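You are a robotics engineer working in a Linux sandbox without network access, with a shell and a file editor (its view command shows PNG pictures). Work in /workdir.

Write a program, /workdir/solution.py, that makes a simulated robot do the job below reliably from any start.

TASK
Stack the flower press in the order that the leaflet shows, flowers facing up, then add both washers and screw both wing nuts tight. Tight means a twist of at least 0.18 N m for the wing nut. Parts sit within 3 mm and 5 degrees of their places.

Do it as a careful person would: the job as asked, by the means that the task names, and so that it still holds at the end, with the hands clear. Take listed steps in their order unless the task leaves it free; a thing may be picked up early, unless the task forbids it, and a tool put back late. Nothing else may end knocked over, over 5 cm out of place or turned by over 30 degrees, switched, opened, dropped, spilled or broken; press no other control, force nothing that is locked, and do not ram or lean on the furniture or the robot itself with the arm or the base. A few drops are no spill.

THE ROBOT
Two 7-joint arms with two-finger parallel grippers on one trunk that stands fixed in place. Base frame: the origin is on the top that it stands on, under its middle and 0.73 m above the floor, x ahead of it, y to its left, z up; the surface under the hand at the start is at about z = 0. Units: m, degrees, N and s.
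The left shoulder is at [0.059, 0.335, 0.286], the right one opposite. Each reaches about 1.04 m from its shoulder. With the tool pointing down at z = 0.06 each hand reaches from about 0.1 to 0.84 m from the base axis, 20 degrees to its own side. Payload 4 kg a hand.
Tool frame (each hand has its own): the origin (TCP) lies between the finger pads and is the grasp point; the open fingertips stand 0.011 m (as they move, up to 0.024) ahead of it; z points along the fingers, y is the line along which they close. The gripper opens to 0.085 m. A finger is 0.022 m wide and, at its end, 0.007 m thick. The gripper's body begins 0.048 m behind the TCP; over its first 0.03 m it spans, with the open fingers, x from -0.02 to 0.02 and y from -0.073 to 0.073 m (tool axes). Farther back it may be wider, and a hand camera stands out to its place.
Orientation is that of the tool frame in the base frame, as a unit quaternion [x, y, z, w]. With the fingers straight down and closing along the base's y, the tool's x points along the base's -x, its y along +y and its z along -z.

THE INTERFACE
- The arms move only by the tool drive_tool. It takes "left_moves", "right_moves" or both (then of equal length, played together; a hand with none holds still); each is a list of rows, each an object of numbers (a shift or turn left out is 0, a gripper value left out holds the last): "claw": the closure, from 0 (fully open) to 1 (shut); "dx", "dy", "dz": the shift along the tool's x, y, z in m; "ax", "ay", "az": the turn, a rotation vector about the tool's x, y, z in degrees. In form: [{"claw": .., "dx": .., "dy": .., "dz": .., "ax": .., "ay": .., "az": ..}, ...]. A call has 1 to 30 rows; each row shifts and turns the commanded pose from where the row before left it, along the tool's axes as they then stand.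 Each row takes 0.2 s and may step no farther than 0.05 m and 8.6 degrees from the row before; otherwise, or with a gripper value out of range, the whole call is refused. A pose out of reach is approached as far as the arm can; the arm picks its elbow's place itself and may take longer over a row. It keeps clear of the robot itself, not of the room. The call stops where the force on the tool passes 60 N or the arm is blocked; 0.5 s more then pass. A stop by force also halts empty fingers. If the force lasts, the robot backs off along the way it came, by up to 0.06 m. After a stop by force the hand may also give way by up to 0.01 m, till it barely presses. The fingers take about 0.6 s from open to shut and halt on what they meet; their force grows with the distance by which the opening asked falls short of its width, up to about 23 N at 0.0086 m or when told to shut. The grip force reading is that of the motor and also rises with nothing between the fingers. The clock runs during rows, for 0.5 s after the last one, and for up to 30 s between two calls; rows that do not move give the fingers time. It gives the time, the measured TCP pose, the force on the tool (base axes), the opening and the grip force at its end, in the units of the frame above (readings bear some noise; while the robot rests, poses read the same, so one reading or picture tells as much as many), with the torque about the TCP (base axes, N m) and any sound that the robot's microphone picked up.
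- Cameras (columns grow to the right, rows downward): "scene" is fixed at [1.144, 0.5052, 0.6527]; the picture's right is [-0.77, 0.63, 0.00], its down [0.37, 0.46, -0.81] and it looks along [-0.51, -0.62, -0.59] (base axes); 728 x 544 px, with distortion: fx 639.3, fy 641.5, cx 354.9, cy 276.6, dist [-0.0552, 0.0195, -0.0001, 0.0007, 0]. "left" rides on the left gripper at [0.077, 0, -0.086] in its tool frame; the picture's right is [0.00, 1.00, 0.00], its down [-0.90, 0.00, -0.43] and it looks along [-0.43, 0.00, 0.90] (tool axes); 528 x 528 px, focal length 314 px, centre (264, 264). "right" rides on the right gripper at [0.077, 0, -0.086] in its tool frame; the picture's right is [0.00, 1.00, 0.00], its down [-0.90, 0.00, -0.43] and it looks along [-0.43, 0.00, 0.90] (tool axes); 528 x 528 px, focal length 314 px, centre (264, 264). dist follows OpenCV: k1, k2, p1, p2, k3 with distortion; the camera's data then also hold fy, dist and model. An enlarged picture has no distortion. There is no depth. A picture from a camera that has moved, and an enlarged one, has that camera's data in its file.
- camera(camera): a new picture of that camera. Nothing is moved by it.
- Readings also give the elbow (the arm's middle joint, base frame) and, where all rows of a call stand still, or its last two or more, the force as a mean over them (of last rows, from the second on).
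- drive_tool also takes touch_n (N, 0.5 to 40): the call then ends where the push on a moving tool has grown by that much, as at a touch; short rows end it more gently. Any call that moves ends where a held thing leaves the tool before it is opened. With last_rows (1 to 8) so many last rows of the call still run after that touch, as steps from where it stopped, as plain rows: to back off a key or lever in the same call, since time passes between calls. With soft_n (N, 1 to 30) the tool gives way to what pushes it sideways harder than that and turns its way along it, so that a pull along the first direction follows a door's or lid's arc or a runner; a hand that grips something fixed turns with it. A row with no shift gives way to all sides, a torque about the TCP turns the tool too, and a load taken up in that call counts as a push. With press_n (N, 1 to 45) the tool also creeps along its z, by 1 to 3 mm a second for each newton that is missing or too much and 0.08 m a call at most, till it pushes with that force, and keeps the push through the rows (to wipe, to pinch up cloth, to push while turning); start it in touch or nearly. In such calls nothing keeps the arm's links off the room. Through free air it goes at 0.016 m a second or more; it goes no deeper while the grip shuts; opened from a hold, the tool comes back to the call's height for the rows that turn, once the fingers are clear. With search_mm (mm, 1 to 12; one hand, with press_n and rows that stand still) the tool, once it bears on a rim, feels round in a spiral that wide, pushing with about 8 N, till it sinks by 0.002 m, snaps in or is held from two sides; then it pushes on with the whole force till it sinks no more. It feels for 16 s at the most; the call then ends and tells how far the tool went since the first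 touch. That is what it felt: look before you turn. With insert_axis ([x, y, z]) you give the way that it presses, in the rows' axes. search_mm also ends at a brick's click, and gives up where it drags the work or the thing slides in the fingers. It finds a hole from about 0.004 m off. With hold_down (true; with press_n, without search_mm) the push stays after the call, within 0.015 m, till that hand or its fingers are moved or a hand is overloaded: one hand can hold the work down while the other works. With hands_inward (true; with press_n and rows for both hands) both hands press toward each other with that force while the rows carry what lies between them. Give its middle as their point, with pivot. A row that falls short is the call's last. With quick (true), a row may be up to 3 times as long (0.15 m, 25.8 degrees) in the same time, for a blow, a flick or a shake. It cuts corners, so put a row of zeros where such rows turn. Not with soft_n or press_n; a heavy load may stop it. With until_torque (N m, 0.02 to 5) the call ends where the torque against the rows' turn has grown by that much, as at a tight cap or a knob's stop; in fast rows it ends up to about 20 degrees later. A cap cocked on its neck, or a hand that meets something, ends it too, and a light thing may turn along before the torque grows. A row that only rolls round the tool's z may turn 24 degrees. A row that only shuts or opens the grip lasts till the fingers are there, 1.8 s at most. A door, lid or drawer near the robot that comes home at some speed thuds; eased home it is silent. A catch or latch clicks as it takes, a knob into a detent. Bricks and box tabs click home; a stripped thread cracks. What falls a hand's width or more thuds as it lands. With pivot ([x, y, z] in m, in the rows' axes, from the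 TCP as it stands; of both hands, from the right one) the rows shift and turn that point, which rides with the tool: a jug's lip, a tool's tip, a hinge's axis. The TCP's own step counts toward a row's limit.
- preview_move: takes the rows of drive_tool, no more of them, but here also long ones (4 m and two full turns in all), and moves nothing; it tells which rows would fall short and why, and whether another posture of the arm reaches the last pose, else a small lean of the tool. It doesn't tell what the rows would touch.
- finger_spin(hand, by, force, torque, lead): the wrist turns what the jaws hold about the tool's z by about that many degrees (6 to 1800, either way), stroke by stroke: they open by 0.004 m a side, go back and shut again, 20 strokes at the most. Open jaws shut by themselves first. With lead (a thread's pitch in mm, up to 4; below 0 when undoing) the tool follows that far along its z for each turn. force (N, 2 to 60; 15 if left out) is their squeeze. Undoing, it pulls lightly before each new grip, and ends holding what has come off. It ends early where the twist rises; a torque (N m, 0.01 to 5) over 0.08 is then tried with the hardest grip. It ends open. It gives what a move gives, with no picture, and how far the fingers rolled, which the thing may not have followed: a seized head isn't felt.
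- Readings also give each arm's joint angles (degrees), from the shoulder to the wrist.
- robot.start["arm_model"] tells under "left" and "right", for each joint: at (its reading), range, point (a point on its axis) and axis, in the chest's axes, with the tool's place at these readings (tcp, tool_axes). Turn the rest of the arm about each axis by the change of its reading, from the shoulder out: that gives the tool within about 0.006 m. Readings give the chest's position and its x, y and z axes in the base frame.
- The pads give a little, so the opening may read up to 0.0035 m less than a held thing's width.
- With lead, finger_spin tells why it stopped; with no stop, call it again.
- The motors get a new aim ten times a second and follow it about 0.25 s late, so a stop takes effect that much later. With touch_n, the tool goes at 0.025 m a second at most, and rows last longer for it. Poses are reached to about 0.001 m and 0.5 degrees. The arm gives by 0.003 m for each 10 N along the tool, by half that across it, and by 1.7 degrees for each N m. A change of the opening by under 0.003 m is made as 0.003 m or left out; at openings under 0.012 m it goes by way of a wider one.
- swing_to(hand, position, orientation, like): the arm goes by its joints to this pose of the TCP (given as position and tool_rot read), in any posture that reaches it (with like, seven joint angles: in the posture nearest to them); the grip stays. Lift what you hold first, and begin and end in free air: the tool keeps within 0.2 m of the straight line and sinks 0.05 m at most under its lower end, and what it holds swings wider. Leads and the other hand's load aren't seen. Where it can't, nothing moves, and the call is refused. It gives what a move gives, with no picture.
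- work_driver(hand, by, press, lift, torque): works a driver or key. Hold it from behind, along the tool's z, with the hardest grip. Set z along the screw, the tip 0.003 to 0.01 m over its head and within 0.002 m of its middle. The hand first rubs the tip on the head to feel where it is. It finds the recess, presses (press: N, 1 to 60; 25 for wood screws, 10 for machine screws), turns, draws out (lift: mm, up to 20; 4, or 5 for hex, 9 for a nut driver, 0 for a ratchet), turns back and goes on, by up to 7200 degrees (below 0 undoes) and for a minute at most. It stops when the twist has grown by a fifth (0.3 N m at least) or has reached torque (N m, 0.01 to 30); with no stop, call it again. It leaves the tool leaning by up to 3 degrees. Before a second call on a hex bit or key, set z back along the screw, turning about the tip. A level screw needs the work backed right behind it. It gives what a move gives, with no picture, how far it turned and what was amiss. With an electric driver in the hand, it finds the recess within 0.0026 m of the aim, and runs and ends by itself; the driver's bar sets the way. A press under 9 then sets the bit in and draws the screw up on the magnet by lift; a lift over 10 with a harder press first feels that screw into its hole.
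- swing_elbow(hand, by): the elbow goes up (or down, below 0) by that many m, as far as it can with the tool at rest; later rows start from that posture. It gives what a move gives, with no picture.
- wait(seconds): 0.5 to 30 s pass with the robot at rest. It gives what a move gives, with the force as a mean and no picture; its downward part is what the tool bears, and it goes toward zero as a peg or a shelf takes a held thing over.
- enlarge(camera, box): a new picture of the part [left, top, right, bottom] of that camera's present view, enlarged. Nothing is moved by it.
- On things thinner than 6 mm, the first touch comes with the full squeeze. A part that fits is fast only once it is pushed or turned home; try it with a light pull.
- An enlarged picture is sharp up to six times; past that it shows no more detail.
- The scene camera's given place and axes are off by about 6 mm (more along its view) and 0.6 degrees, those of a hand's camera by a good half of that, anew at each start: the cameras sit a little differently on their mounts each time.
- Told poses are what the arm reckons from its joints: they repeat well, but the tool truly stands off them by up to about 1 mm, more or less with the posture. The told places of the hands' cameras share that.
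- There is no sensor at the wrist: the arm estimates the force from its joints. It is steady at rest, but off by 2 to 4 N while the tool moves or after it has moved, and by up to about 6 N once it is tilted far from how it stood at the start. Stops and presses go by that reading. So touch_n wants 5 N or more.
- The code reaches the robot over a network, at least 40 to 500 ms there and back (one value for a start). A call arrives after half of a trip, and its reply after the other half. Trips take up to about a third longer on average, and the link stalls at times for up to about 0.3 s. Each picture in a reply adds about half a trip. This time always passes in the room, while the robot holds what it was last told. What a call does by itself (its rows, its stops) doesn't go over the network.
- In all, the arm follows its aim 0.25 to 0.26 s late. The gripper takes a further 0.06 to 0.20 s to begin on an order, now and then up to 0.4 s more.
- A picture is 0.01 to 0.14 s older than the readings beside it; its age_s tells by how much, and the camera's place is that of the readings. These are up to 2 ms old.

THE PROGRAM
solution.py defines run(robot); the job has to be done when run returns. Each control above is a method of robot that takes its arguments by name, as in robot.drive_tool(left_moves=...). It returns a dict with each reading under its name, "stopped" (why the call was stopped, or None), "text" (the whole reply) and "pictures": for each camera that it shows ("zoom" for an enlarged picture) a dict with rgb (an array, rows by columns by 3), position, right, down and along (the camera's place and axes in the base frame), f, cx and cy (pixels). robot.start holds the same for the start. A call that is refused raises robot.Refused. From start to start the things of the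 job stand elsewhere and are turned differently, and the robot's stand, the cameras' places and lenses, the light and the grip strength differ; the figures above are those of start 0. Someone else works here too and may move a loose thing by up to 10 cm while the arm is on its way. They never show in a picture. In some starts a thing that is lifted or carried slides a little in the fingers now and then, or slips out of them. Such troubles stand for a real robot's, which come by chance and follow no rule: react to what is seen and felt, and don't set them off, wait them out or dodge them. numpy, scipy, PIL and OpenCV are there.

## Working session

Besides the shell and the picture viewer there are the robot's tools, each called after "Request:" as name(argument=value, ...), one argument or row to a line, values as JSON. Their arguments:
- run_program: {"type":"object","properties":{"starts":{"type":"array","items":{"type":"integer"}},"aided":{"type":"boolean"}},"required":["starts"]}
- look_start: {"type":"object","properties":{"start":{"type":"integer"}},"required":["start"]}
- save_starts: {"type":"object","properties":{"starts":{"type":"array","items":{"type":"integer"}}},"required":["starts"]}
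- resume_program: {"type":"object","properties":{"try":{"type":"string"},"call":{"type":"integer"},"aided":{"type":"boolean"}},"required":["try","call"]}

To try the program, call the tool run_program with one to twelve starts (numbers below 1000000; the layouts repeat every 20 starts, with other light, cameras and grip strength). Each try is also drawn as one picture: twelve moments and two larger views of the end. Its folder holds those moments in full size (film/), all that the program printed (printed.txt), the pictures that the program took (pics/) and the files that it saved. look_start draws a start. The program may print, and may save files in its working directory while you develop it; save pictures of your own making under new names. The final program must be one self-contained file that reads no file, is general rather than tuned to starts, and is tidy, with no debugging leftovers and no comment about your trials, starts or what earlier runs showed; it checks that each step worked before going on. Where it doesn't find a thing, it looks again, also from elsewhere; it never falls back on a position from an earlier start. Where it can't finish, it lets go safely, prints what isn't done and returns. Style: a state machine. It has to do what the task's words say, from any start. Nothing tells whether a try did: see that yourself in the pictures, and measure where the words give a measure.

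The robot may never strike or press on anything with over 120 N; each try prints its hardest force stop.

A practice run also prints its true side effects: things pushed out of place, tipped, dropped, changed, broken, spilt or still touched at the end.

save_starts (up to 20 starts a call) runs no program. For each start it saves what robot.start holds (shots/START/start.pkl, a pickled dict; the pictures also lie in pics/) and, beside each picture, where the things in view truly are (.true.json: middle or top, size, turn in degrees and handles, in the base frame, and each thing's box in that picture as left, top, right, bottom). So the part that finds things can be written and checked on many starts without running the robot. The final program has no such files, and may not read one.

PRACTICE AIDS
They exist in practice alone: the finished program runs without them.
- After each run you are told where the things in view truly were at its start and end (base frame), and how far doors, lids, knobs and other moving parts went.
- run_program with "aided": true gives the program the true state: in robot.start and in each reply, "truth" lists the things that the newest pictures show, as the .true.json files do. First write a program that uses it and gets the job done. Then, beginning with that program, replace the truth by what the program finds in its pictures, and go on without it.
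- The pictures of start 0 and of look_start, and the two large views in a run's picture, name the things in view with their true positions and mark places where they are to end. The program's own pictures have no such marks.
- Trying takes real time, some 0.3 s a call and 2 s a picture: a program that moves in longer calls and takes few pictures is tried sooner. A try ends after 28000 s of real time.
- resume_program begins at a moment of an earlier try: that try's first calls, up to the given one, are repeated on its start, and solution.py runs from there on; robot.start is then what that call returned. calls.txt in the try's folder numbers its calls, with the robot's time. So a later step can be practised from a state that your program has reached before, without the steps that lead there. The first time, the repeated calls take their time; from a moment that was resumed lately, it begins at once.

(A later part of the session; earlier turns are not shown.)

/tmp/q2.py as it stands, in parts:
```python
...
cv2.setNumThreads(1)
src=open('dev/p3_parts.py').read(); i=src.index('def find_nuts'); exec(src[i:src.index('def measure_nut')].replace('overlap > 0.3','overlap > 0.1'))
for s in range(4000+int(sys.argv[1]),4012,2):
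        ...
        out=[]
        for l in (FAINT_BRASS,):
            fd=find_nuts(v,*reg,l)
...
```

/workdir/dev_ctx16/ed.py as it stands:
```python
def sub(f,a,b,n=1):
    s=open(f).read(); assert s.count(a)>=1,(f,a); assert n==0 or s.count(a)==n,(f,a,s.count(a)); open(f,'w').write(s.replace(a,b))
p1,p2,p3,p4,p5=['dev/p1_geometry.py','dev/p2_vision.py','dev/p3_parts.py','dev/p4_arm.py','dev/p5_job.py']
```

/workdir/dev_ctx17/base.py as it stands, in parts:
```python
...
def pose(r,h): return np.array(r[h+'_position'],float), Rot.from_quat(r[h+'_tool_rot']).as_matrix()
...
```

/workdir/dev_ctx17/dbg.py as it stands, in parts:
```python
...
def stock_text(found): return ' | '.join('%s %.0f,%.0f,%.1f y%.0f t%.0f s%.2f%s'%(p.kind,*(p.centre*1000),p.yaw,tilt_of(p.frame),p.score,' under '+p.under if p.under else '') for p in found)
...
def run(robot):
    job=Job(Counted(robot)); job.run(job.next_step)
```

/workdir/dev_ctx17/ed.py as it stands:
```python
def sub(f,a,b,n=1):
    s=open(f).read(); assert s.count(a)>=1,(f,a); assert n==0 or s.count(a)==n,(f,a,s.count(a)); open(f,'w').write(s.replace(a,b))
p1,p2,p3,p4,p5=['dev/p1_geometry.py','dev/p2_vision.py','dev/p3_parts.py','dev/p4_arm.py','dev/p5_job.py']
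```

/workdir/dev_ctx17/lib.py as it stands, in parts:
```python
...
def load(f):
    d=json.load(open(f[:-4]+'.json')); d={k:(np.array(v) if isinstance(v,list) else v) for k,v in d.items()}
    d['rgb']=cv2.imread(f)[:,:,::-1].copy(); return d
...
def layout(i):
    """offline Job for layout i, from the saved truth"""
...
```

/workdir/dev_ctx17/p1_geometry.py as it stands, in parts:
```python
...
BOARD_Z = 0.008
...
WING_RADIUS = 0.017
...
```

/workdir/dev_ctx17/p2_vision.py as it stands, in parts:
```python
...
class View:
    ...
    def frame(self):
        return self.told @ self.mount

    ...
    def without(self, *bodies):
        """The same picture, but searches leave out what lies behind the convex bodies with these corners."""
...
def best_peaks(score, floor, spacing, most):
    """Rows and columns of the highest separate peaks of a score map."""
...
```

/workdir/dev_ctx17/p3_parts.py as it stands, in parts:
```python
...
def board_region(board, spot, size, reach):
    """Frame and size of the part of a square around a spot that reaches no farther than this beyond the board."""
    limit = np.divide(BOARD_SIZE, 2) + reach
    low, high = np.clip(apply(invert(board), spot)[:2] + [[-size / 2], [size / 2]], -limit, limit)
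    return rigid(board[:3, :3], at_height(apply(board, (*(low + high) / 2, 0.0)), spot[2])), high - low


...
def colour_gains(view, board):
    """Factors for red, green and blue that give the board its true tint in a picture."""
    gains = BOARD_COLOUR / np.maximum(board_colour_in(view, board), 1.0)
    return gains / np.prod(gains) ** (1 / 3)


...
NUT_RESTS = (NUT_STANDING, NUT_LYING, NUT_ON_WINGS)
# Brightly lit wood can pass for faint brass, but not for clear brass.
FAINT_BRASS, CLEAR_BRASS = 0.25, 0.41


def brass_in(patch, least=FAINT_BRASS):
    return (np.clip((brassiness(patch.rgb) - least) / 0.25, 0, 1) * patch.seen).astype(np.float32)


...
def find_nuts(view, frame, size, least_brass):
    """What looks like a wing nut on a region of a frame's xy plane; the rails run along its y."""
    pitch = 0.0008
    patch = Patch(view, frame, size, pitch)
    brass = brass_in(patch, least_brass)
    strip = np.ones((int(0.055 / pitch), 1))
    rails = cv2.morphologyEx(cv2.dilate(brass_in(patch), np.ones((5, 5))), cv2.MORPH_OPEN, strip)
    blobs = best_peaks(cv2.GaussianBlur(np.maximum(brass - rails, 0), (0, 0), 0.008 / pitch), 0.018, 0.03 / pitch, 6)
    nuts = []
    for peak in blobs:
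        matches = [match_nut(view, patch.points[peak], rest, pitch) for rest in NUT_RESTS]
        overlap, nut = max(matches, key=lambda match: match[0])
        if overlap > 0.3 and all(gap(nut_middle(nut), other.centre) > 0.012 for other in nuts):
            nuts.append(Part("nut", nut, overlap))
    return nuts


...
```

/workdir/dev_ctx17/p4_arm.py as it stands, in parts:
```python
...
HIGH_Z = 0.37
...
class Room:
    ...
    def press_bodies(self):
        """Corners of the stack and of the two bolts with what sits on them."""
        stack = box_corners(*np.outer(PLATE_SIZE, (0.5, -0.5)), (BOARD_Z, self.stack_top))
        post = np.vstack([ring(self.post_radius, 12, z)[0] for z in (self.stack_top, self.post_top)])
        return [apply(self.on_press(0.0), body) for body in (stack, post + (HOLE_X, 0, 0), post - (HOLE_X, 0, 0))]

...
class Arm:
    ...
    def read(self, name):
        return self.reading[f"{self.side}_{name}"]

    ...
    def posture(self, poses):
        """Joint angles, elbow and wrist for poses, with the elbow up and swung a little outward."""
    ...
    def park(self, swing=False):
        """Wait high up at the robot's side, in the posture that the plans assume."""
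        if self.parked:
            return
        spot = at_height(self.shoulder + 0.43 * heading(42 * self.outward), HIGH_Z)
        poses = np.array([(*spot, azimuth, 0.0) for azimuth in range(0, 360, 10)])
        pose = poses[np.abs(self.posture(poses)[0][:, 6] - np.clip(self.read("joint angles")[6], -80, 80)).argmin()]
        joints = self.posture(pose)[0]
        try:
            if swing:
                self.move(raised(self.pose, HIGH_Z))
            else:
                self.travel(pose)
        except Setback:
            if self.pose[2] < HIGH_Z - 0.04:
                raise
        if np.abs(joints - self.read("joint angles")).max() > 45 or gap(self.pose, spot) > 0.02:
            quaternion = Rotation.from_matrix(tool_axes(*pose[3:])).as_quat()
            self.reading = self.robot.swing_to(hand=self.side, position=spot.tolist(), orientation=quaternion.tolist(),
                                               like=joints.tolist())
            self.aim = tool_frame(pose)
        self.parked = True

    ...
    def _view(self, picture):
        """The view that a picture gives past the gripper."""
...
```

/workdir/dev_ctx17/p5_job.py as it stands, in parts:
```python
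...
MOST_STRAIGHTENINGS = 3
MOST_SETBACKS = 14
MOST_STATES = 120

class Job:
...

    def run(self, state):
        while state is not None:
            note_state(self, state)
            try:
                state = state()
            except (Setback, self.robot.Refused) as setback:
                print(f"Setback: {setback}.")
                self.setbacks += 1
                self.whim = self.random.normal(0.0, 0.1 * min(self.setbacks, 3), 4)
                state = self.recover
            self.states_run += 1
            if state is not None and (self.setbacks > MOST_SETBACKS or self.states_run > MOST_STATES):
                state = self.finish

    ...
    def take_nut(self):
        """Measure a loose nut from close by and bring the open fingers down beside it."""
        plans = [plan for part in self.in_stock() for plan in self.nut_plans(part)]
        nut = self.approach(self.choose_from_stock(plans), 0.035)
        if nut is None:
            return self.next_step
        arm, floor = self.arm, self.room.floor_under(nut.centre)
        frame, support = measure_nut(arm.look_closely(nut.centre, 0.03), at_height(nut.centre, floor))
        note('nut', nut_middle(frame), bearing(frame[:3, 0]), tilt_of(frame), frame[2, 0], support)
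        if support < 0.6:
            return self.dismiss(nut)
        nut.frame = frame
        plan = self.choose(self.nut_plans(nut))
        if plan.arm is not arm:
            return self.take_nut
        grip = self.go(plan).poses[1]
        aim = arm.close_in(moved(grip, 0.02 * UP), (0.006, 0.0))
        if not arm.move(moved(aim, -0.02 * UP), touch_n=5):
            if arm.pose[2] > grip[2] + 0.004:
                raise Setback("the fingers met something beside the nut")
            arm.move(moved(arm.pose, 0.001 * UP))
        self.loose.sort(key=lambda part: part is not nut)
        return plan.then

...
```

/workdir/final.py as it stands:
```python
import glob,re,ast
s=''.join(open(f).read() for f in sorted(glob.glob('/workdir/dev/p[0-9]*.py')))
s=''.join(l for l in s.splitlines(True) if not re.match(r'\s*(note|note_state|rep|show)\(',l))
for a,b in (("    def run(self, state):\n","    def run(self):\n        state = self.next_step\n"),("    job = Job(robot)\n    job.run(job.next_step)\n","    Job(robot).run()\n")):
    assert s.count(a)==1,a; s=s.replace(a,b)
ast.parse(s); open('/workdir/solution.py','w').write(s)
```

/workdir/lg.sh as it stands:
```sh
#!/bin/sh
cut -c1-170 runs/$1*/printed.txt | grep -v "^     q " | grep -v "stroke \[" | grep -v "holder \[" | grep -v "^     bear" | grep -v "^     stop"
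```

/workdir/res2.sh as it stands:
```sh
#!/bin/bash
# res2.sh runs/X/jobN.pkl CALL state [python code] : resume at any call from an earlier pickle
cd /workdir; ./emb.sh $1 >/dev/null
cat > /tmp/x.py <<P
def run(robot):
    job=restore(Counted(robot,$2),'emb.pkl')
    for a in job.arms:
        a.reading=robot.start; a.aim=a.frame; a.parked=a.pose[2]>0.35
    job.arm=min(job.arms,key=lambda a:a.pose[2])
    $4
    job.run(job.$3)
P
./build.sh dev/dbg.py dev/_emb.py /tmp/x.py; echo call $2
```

```bash
cd /workdir; sed -i "s/for l in (FAINT_BRASS,)/for l in (CLEAR_BRASS,)/; s/'overlap > 0.1'))/'overlap > 0.17').replace('0.018','0.01'))/" /tmp/q2.py; (timeout 550 python3 /tmp/q2.py 0 > /tmp/o0 2>&1 &  timeout 550 python3 /tmp/q2.py 1 > /tmp/o1 2>&1; wait); cat /tmp/o0 /tmp/o1 | grep -E "F 0|0\.[1-4]"
```

```text
4000 326_right.png T 0.51 0.36 F 
4000 609_right.png T 0.49 F 
4000 678_right.png T 0.00 F 0.59(696,-123)
4002 349_right.png T 0.36 F 
4002 489_left.png T 0.46 0.00 F 
4002 603_right.png T 0.41 F 
4002 708_right.png T 0.00 0.00 F 0.49(515,-229)
4010 339_right.png T 0.48 0.56 F 
4001 389_left.png T 0.41 F 
4001 495_right.png T 0.00 0.31 F 
4001 556_right.png T 0.00 0.24 F 
4001 651_left.png T 0.31 F 
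4001 684_left.png T 0.00 0.37 F 
4003 331_right.png T 0.40 F 
4003 631_right.png T 0.00 F 0.33(688,-16)
4005 483_left.png T 0.49 0.00 F 
4005 487_left.png T 0.48 0.00 F 
4005 723_right.png T 0.00 0.00 F 0.29(401,5)
```

```bash
cd /workdir && cat > /tmp/e.py <<'E'
exec(open('dev/ed.py').read())
sub(p3,'''# Brightly lit wood can pass for faint brass, but not for clear brass.
FAINT_BRASS, CLEAR_BRASS = 0.25, 0.41
''','''# Brightly lit wood can pass for faint brass, which therefore has to match a nut's shape better than clear brass.
FAINT_BRASS, CLEAR_BRASS = 0.25, 0.41
LEAST_OVERLAP = {FAINT_BRASS: 0.29, CLEAR_BRASS: 0.18}
''')
sub(p3,'''0.008 / pitch), 0.018, 0.03''','''0.008 / pitch), 0.012, 0.03''')
sub(p3,'''if overlap > 0.3 and all(''','''if overlap > LEAST_OVERLAP[least_brass] and all(''')
sub(p4,'''        joints = self.posture(pose)[0]
        try:
''','''        joints, load = self.posture(pose)[0], self.load
        try:
''')
sub(p4,'''            if self.pose[2] < HIGH_Z - 0.04:
''','''            if self.pose[2] < HIGH_Z - 0.04 or self.load is not load:
''')
sub(p5,'''    def run(self, state):
        while''','''    def run(self, state):
        while''')
sub(p5,'''                state = state()
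            except (Setback, self.robot.Refused) as setback:
''','''                state = state()
            except Exception as setback:  # whatever goes wrong, the hands must come to a safe end
''')
sub(p5,'''                tidy()
            except (Setback, self.robot.Refused) as setback:
''','''                tidy()
            except Exception as setback:
''')
E
python3 /tmp/e.py; for d in runs/0*_start*; do s=${d##*start}; if [ $((s%20)) = 6 ]; then grep -H "STEP DONE 12" $d/printed.txt; fi; done; sed -n 30,52p dev/dbg.py | tail -12
```

```text
runs/028_start106/printed.txt:     STEP DONE 12 job325.pkl
runs/051_start1046/printed.txt:     STEP DONE 12 job355.pkl
            job.loose.append(Part(k,level_frame(at_height(c,t['foot_top_z'][0]+THICKNESS[k]),t['yaw'])))
    job.plan_steps(['spacer','fern','spacer','poppy','spacer','marigold','spacer','lavender','spacer','lid'])
def dump(job):
    if not hasattr(job.robot,'n'): return ''
    st={k:v for k,v in job.__dict__.items() if k not in('arms','room','robot','overview','arm','to_calibrate','loose','random','after_lift')}
    st['loose']=[(p.kind,p.frame,p.score,p.under) for p in job.loose]
    arms=[{k:v for k,v in a.__dict__.items() if k not in('room','robot','lens','load')} for a in job.arms]
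    for a in arms: a['reading']={k:v for k,v in a['reading'].items() if k not in('pictures','text','truth','arm_model')}
    lens=[{k:v for k,v in a.lens.__dict__.items() if k not in('rgb','clear')} for a in job.arms]
    name='job%d.pkl'%job.robot.n
    pickle.dump((st,arms,job.room.__dict__,lens,job.arms.index(job.arm)),open(name,'wb'))
    return name
```

```bash
cd /workdir && ./res2.sh runs/051_start1046/job355.pkl 393 recover "job.loose=[]; job.setbacks=1; job.to_calibrate=list(job.arms); [(setattr(a,'mount',None),setattr(a,'gains',1.0)) for a in job.arms]"
```

```text
call 393
```

Request:
resume_program(
  try="063_start4006",
  call=393,
)

```text
start 4006: the program ran to its end; ended at 1635 s after 399 calls; force stops 0; side effects: none; picture: runs/064_start4006/film.png
truly, at the start (base frame, m): press base middle [0.442, 0.018, 0.041], turned 135.0 degrees; cardboard spacer middle [0.723, -0.083, 0.017], turned 133.0 degrees; fern blotter middle [0.281, 0.239, 0.016], turned 136.0 degrees; cardboard spacer middle [0.221, 0.178, 0.017], turned 134.0 degrees; poppy blotter middle [0.663, -0.143, 0.016], turned 133.0 degrees; cardboard spacer middle [0.603, -0.203, 0.017], turned 136.0 degrees; marigold blotter middle [0.161, 0.118, 0.016], turned 134.0 degrees; cardboard spacer middle [0.341, 0.299, 0.017], turned 133.0 degrees; lavender blotter middle [0.543, -0.264, 0.016], turned 136.0 degrees; cardboard spacer middle [0.532, 0.108, 0.017], turned 134.0 degrees; press lid middle [0.352, -0.073, 0.021], turned 135.0 degrees; washer middle [0.58, -0.035, 0.016], turned 135.0 degrees; washer middle [0.389, 0.155, 0.016], turned 135.0 degrees; wing nut middle [0.477, -0.093, 0.015], turned -88.0 degrees; wing nut middle [0.241, 0.003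, 0.015], turned 173.0 degrees; blue project board middle [0.442, 0.018, 0.008], turned 135.0 degrees
truly, at the end (base frame, m): press base middle [0.441, 0.015, 0.041], turned 132.0 degrees; cardboard spacer middle [0.442, 0.015, 0.05], turned 132.0 degrees; fern blotter middle [0.442, 0.015, 0.027], turned 132.0 degrees; cardboard spacer middle [0.442, 0.015, 0.024], turned 132.0 degrees; poppy blotter middle [0.442, 0.015, 0.034], turned 132.0 degrees; cardboard spacer middle [0.442, 0.016, 0.037], turned 132.0 degrees; marigold blotter middle [0.442, 0.015, 0.04], turned 132.0 degrees; cardboard spacer middle [0.442, 0.015, 0.043], turned 132.0 degrees; lavender blotter middle [0.442, 0.015, 0.046], turned 132.0 degrees; cardboard spacer middle [0.442, 0.015, 0.03], turned 132.0 degrees; press lid middle [0.442, 0.016, 0.057], turned 132.0 degrees; washer middle [0.486, -0.034, 0.064], turned 130.0 degrees; wing nut middle [0.397, 0.065, 0.074], turned 34.0 degrees; wing nut middle [0.464, -0.239, 0.009], turned -41.0 degrees
 | nut 627,-475,14.7 y-110 t90 s0.47 | nut 637,-432,14.7 y-126 t90 s0.44
> take_nut ('nut', -1) t 1546.3 n 757 cpu 222
     plan left [  0.467  -0.234   0.116 221.     15.   ] -0.778
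     q r [-74, 23, -50, 74, 18, 90, 77] [2.  0.6 0. ] [-0.2 -0.1 -0.1]
     q l [35, 77, -76, 32, 57, 90, 73] [-0.6  0.1 -0. ] [-0.   0.2 -0. ]
     stock nut 460,-239,14.7 y138 t90 s0.81
     nut [ 0.462 -0.239  0.008] 138.947 91.694 0.004 0.943
     plan left [  0.465  -0.234   0.116 228.947  15.   ] -0.281
     q l [32, 76, -75, 38, 56, 85, 62] [-0.2  0.3  0. ] [-0.1  0.1  0.1]
     stop l p [ 465.2 -234.3   31.9] [-131.2   14.6] err [ 0.2 -0.1  5.6] F [0.5, 0.0, 2.9] w 0.0424 stopped in row 1 (left hand): the force on the tool changed by as much as was asked; the c 
Setback: the fingers met something beside the nut.
> recover ('nut', -1) t 1579.3 n 768 cpu 230
> revisit_press ('nut', -1) t 1581.9 n 770 cpu 230
     plan right [  0.485  -0.033   0.122 160.      0.   ] 0.986
     q l [-85, 40, -88, 74, 40, 101, 36] [-3.   1.1  3.3] [-0.2 -0.  -0.2]
     q r [5, 53, -59, 86, 48, 68, 89] [ 1.5 -0.9  3.3] [ 0.1  0.1 -0.2]
> screw_nut ('nut', -1) t 1596.5 n 773 cpu 231
     plan right [  0.485  -0.033   0.122 105.      0.   ] 1.18
     q r [9, 48, -47, 86, 37, 63, 41] [-0.2 -0.9 -0.1] [ 0.1 -0.  -0.2]
     plan right [ 0.485 -0.033  0.122 60.     0.   ] 1.139
     q r [14, 44, -36, 86, 29, 60, 3] [-0.2 -0.2  0. ] [-0.  -0.3 -0.2]
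     bolt [ 0.849 -0.41 ]
> search ('nut', -1) t 1604.5 n 779 cpu 234
     plan right [ 0.465 -0.234  0.258 46.     0.   ] 1.108
     q r [-16, 22, -41, 94, 15, 70, 18] [-0.5  0.3 -1. ] [-0.2 -0.  -0.1]
     stock nut 463,-239,15.2 y138 t119 s0.71
> take_nut ('nut', -1) t 1608.6 n 781 cpu 237
     plan right [  0.463  -0.239   0.116 408.      0.   ] 0.08
     q r [-11, 33, -34, 108, 25, 47, 12] [-0.2  1.4 -1.4] [-0.  -0.1 -0.1]
     stock nut 465,-238,15.2 y138 t119 s0.74
     nut [ 0.463 -0.24   0.008] 139.808 78.004 -0.028 0.79
     plan right [  0.463  -0.24    0.116 409.808   0.   ] 0.139
     q r [-11, 33, -34, 108, 25, 47, 13] [-0.5  0.  -0.3] [ 0.1 -0.1 -0. ]
     stop r p [ 463.5 -239.5   31.3] [49.9 -0. ] err [0.5 0.5 6.9] F [-0.6, 2.2, 1.8] w 0.0428 stopped in row 1 (right hand): the force on the tool changed by as much as was asked; the  
Setback: the fingers met something beside the nut.
> finish ('nut', -1) t 1627.9 n 789 cpu 244
     q r [-55, 17, -17, 76, 5, 88, 18] [-2.3  2.1  1.6] [-0.   0.4  0.2]
Not done: tighten nut 2, tighten nut 1
```

```bash
cd /workdir; ./lg.sh 064_start4006 | awk '/STEP DONE 13/{f=1} f' | grep -E "^>|Setback|stock|nut \[" | grep -vE "recover|revisit|screw_nut" | cut -c1-150; ls runs/064_start4006/pics | grep png | tail -22 | tr '\n' ' '
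```

```text
> search ('nut', -1) t 1077.2 n 605 cpu 53
     stock 
     stock 
     stock 
Setback: no nut is in sight.
> search ('nut', -1) t 1106.8 n 620 cpu 57
     stock 
     stock nut 395,49,73.0 y104 t0 s0.31
> take_nut ('nut', -1) t 1120.5 n 624 cpu 68
     stock nut 319,-52,17.0 y48 t0 s0.30
> take_nut ('nut', -1) t 1129.7 n 626 cpu 73
     stock 
> search ('nut', -1) t 1146.2 n 629 cpu 74
     stock 
     stock 
     stock 
     stock nut 395,49,73.0 y104 t0 s0.31
> take_nut ('nut', -1) t 1185.0 n 640 cpu 88
     stock nut 318,-53,17.0 y48 t0 s0.30
Setback: the nut is not where it was seen.
> search ('nut', -1) t 1220.0 n 651 cpu 98
     stock 
> take_nut ('nut', -1) t 1223.5 n 653 cpu 101
     stock 
> search ('nut', -1) t 1229.7 n 655 cpu 101
     stock 
     stock nut 476,-247,17.0 y168 t0 s0.35
> take_nut ('nut', -1) t 1243.4 n 660 cpu 110
     stock 
> search ('nut', -1) t 1255.1 n 662 cpu 113
     stock 
     stock 
     stock 
     stock nut 473,-251,15.2 y-46 t119 s0.34
> take_nut ('nut', -1) t 1294.9 n 672 cpu 133
     stock nut 477,-246,17.0 y160 t0 s0.29
     nut [ 0.461 -0.24   0.005] 140.166 82.746 0.001 0.857
> take_nut ('nut', -1) t 1305.2 n 675 cpu 139
     stock 
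Setback: the nut is not where it was seen.
> search ('nut', -1) t 1335.5 n 686 cpu 144
     stock 
     stock 
     stock 
     stock 
Setback: the right arm fell short.
> search ('nut', -1) t 1416.7 n 708 cpu 168
     stock 
     stock 
     stock 
     stock 
     stock 
     stock 
     stock 
Setback: no nut is in sight.
> search ('nut', -1) t 1478.5 n 732 cpu 195
     stock nut 462,-239,14.7 y138 t90 s0.74
> take_nut ('nut', -1) t 1482.0 n 734 cpu 198
     stock nut 465,-236,15.2 y146 t119 s0.71
     nut [ 0.461 -0.239  0.009] 139.653 74.754 -0.032 0.832
Setback: the fingers met something beside the nut.
> search ('nut', -1) t 1531.7 n 753 cpu 209
     stock nut 631,-413,15.2 y-14 t119 s0.47 | nut 463,-239,14.7 y146 t90 s0.68 | nut 595,-399,14.7 y-142 t90 s0.56 | nut 665,-392,17.0 y24 t0 s0.49
> take_nut ('nut', -1) t 1536.6 n 755 cpu 215
     stock nut 578,-521,15.2 y-54 t119 s0.57 | nut 674,-401,14.7 y-102 t90 s0.52 | nut 627,-475,14.7 y-110 t90 s0.47 | nut 637,-432,14.7 y-126 t90 s0.
> take_nut ('nut', -1) t 1546.3 n 757 cpu 222
     stock nut 460,-239,14.7 y138 t90 s0.81
     nut [ 0.462 -0.239  0.008] 138.947 91.694 0.004 0.943
Setback: the fingers met something beside the nut.
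> search ('nut', -1) t 1604.5 n 779 cpu 234
     stock nut 463,-239,15.2 y138 t119 s0.71
> take_nut ('nut', -1) t 1608.6 n 781 cpu 237
     stock nut 465,-238,15.2 y138 t119 s0.74
     nut [ 0.463 -0.24   0.008] 139.808 78.004 -0.028 0.79
Setback: the fingers met something beside the nut.
> finish ('nut', -1) t 1627.9 n 789 cpu 244
791_zoom.png 793_zoom.png 795_zoom.png 796_zoom.png 799_left.png 801_left.png 802_zoom.png 813_zoom.png 815_zoom.png 817_zoom.png 818_zoom.png 820_right.png 822_right.png 827_left.png 828_zoom.png 840_zoom.png 842_zoom.png 844_zoom.png 845_zoom.png 847_right.png 849_right.png 850_zoom.png 
```

```bash
cd /workdir && cat > /tmp/e.py <<'E'
exec(open('dev/ed.py').read())
sub(p3,'FAINT_BRASS: 0.29','FAINT_BRASS: 0.33')
sub(p3,'''    """What looks like a wing nut on a region of a frame's xy plane; the rails run along its y."""
''','''    """What looks like a wing nut on a region of a frame's xy plane; rails along its y and large yellow things do not."""
'''.replace("on a region of a frame's xy plane; rails along its y and large yellow things do not","on a region of a frame's xy plane, unlike rails along its y or a yellow cloth"))
sub(p3,'''    blobs = best_peaks(cv2.GaussianBlur(np.maximum(brass - rails, 0), (0, 0), 0.008 / pitch), 0.012, 0.03 / pitch, 6)
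    nuts = []
    for peak in blobs:
''','''    blobs = cv2.GaussianBlur(np.maximum(brass - rails, 0), (0, 0), 0.008 / pitch)
    expanse = cv2.blur(brass_in(patch, CLEAR_BRASS), 2 * (int(0.1 / pitch),))
    nuts = []
    for peak in best_peaks(blobs - 4 * expanse, 0.01, 0.03 / pitch, 6):
''')
sub(p5,'''            if arm.pose[2] > grip[2] + 0.004:
''','''            if arm.pose[2] > grip[2] + 0.004 + max(BOARD_Z - floor, 0.0):
''')
sub(p5,'MOST_SETBACKS = 14','MOST_SETBACKS = 20')
sub(p5,'MOST_STATES = 120','MOST_STATES = 200')
E
python3 /tmp/e.py; cat /tmp/o0 /tmp/o1 > /tmp/o_old; sed -i "s/exec(src\[i.*$/pass/" /tmp/q2.py; (timeout 500 python3 /tmp/q2.py 0 > /tmp/o0 2>&1 &  timeout 500 python3 /tmp/q2.py 1 > /tmp/o1 2>&1; wait); cat /tmp/o0 /tmp/o1 | diff /tmp/o_old - 
cat > /tmp/q3.py <<'E'
exec(open('/workdir/dev/lib.py').read())
for run,ns in (('063_start4001','558_right 611_right 624_right 669_right 681_right 583_right'),('064_start4006','799_left 801_left 820_right 822_right 847_right')):
    job=layout(int(run[-4:])%20)
    fs=sorted(glob.glob(f'runs/{run}/pics/*_left.png')+glob.glob(f'runs/{run}/pics/*_right.png'))
    for f in fs[2:14]:
        a=job.arms['right' in f]; a.gains=a.gains*colour_gains(a._view(load(f)),job.room.board)
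    job.room.stack_top=0.063; job.room.post_radius, job.room.post_top = WING_RADIUS+0.006, 0.083
    for n in ns.split():
        f=f'runs/{run}/pics/{n}.png'; a=job.arms['right' in f]; v=a._view(load(f)).without(*job.room.press_bodies())
        spot=v.frame[:3,3]+v.frame[:3,2]*(BOARD_Z-v.frame[2,3])/v.frame[2,2]
        for l in (CLEAR_BRASS,FAINT_BRASS): print(n,l,stock_text(find_nuts(v,*board_region(job.room.board,spot,0.5,0.2),l)))
E
python3 /tmp/q3.py
```

```text
48c48
< 4010 392_right.png T 0.63 0.52 F 
---
> 4010 392_right.png T 0.62 0.52 F 
558_right 0.41 nut 803,-370,14.7 y18 t90 s0.51
558_right 0.25 nut 803,-370,14.7 y18 t90 s0.51 | nut 764,-363,14.7 y178 t90 s0.54
611_right 0.41 
611_right 0.25 
624_right 0.41 
624_right 0.25 
669_right 0.41 
669_right 0.25 
681_right 0.41 
681_right 0.25 
583_right 0.41 
583_right 0.25 
799_left 0.41 nut 458,-239,14.7 y138 t90 s0.74
799_left 0.25 nut 458,-239,14.7 y138 t90 s0.74
801_left 0.41 nut 466,-238,15.2 y138 t119 s0.71
801_left 0.25 nut 466,-237,15.2 y130 t119 s0.71
820_right 0.41 nut 588,-522,14.7 y82 t90 s0.56 | nut 457,-238,14.7 y138 t90 s0.70 | nut 605,-394,14.7 y-142 t90 s0.58
820_right 0.25 nut 588,-522,14.7 y74 t90 s0.56 | nut 604,-394,14.7 y-142 t90 s0.58 | nut 457,-238,14.7 y138 t90 s0.70 | nut 629,-399,14.7 y-142 t90 s0.50 | nut 694,-434,17.0 y40 t0 s0.51 | nut 663,-395,17.0 y32 t0 s0.50
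822_right 0.41 
822_right 0.25 
847_right 0.41 nut 466,-236,14.7 y138 t90 s0.73
847_right 0.25 nut 466,-236,14.7 y138 t90 s0.73
```

```bash
cd /workdir && python3 final.py && python3 /tmp/lint.py; awk 'length>120' solution.py; cp solution.py final_v5.py; rm -rf dev_ctx18; cp -r dev dev_ctx18; diff final_v4.py final_v5.py; sed -n 1,20p solution.py
```

```text
unused globals ['run']
unread attrs []
unknown attrs {'PITCH'}
default never overridden wriggle radius
default never overridden wriggle push
833c833
< # Brightly lit wood can pass for faint brass, but not for clear brass.
---
> # Brightly lit wood can pass for faint brass, which therefore has to match a nut's shape better than clear brass.
834a835
> LEAST_OVERLAP = {FAINT_BRASS: 0.33, CLEAR_BRASS: 0.18}
863c864
<     """What looks like a wing nut on a region of a frame's xy plane; the rails run along its y."""
---
>     """What looks like a wing nut on a region of a frame's xy plane, unlike rails along its y or a yellow cloth."""
869c870,871
<     blobs = best_peaks(cv2.GaussianBlur(np.maximum(brass - rails, 0), (0, 0), 0.008 / pitch), 0.018, 0.03 / pitch, 6)
---
>     blobs = cv2.GaussianBlur(np.maximum(brass - rails, 0), (0, 0), 0.008 / pitch)
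>     expanse = cv2.blur(brass_in(patch, CLEAR_BRASS), 2 * (int(0.1 / pitch),))
871c873
<     for peak in blobs:
---
>     for peak in best_peaks(blobs - 4 * expanse, 0.01, 0.03 / pitch, 6):
874c876
<         if overlap > 0.3 and all(gap(nut_middle(nut), other.centre) > 0.012 for other in nuts):
---
>         if overlap > LEAST_OVERLAP[least_brass] and all(gap(nut_middle(nut), other.centre) > 0.012 for other in nuts):
1293c1295
<         joints = self.posture(pose)[0]
---
>         joints, load = self.posture(pose)[0], self.load
1300c1302
<             if self.pose[2] < HIGH_Z - 0.04:
---
>             if self.pose[2] < HIGH_Z - 0.04 or self.load is not load:
1508,1509c1510,1511
< MOST_SETBACKS = 14
< MOST_STATES = 120
---
> MOST_SETBACKS = 20
> MOST_STATES = 200
1544c1546
<             except (Setback, self.robot.Refused) as setback:
---
>             except Exception as setback:  # whatever goes wrong, the hands must come to a safe end
2286c2288
<             if arm.pose[2] > grip[2] + 0.004:
---
>             if arm.pose[2] > grip[2] + 0.004 + max(BOARD_Z - floor, 0.0):
2615c2617
<             except (Setback, self.robot.Refused) as setback:
---
>             except Exception as setback:
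"""Assemble a flower press with a two-armed robot.

The leaflet gives the order of the sheets. Each sheet, the lid and the washers are
threaded onto the two bolts of the base; each wing nut is stood up, set on its bolt
and turned until it is tight. The file holds, in this order: geometry, vision, the
arms, and the state machine that does the job.
"""
import copy
import itertools
from collections import Counter
from dataclasses import dataclass, replace
from functools import partial

import cv2
import numpy as np
from scipy.optimize import least_squares
from scipy.spatial.transform import Rotation

# The kit; lengths are in metres.
PLATE_SIZE = (0.160, 0.055)
```

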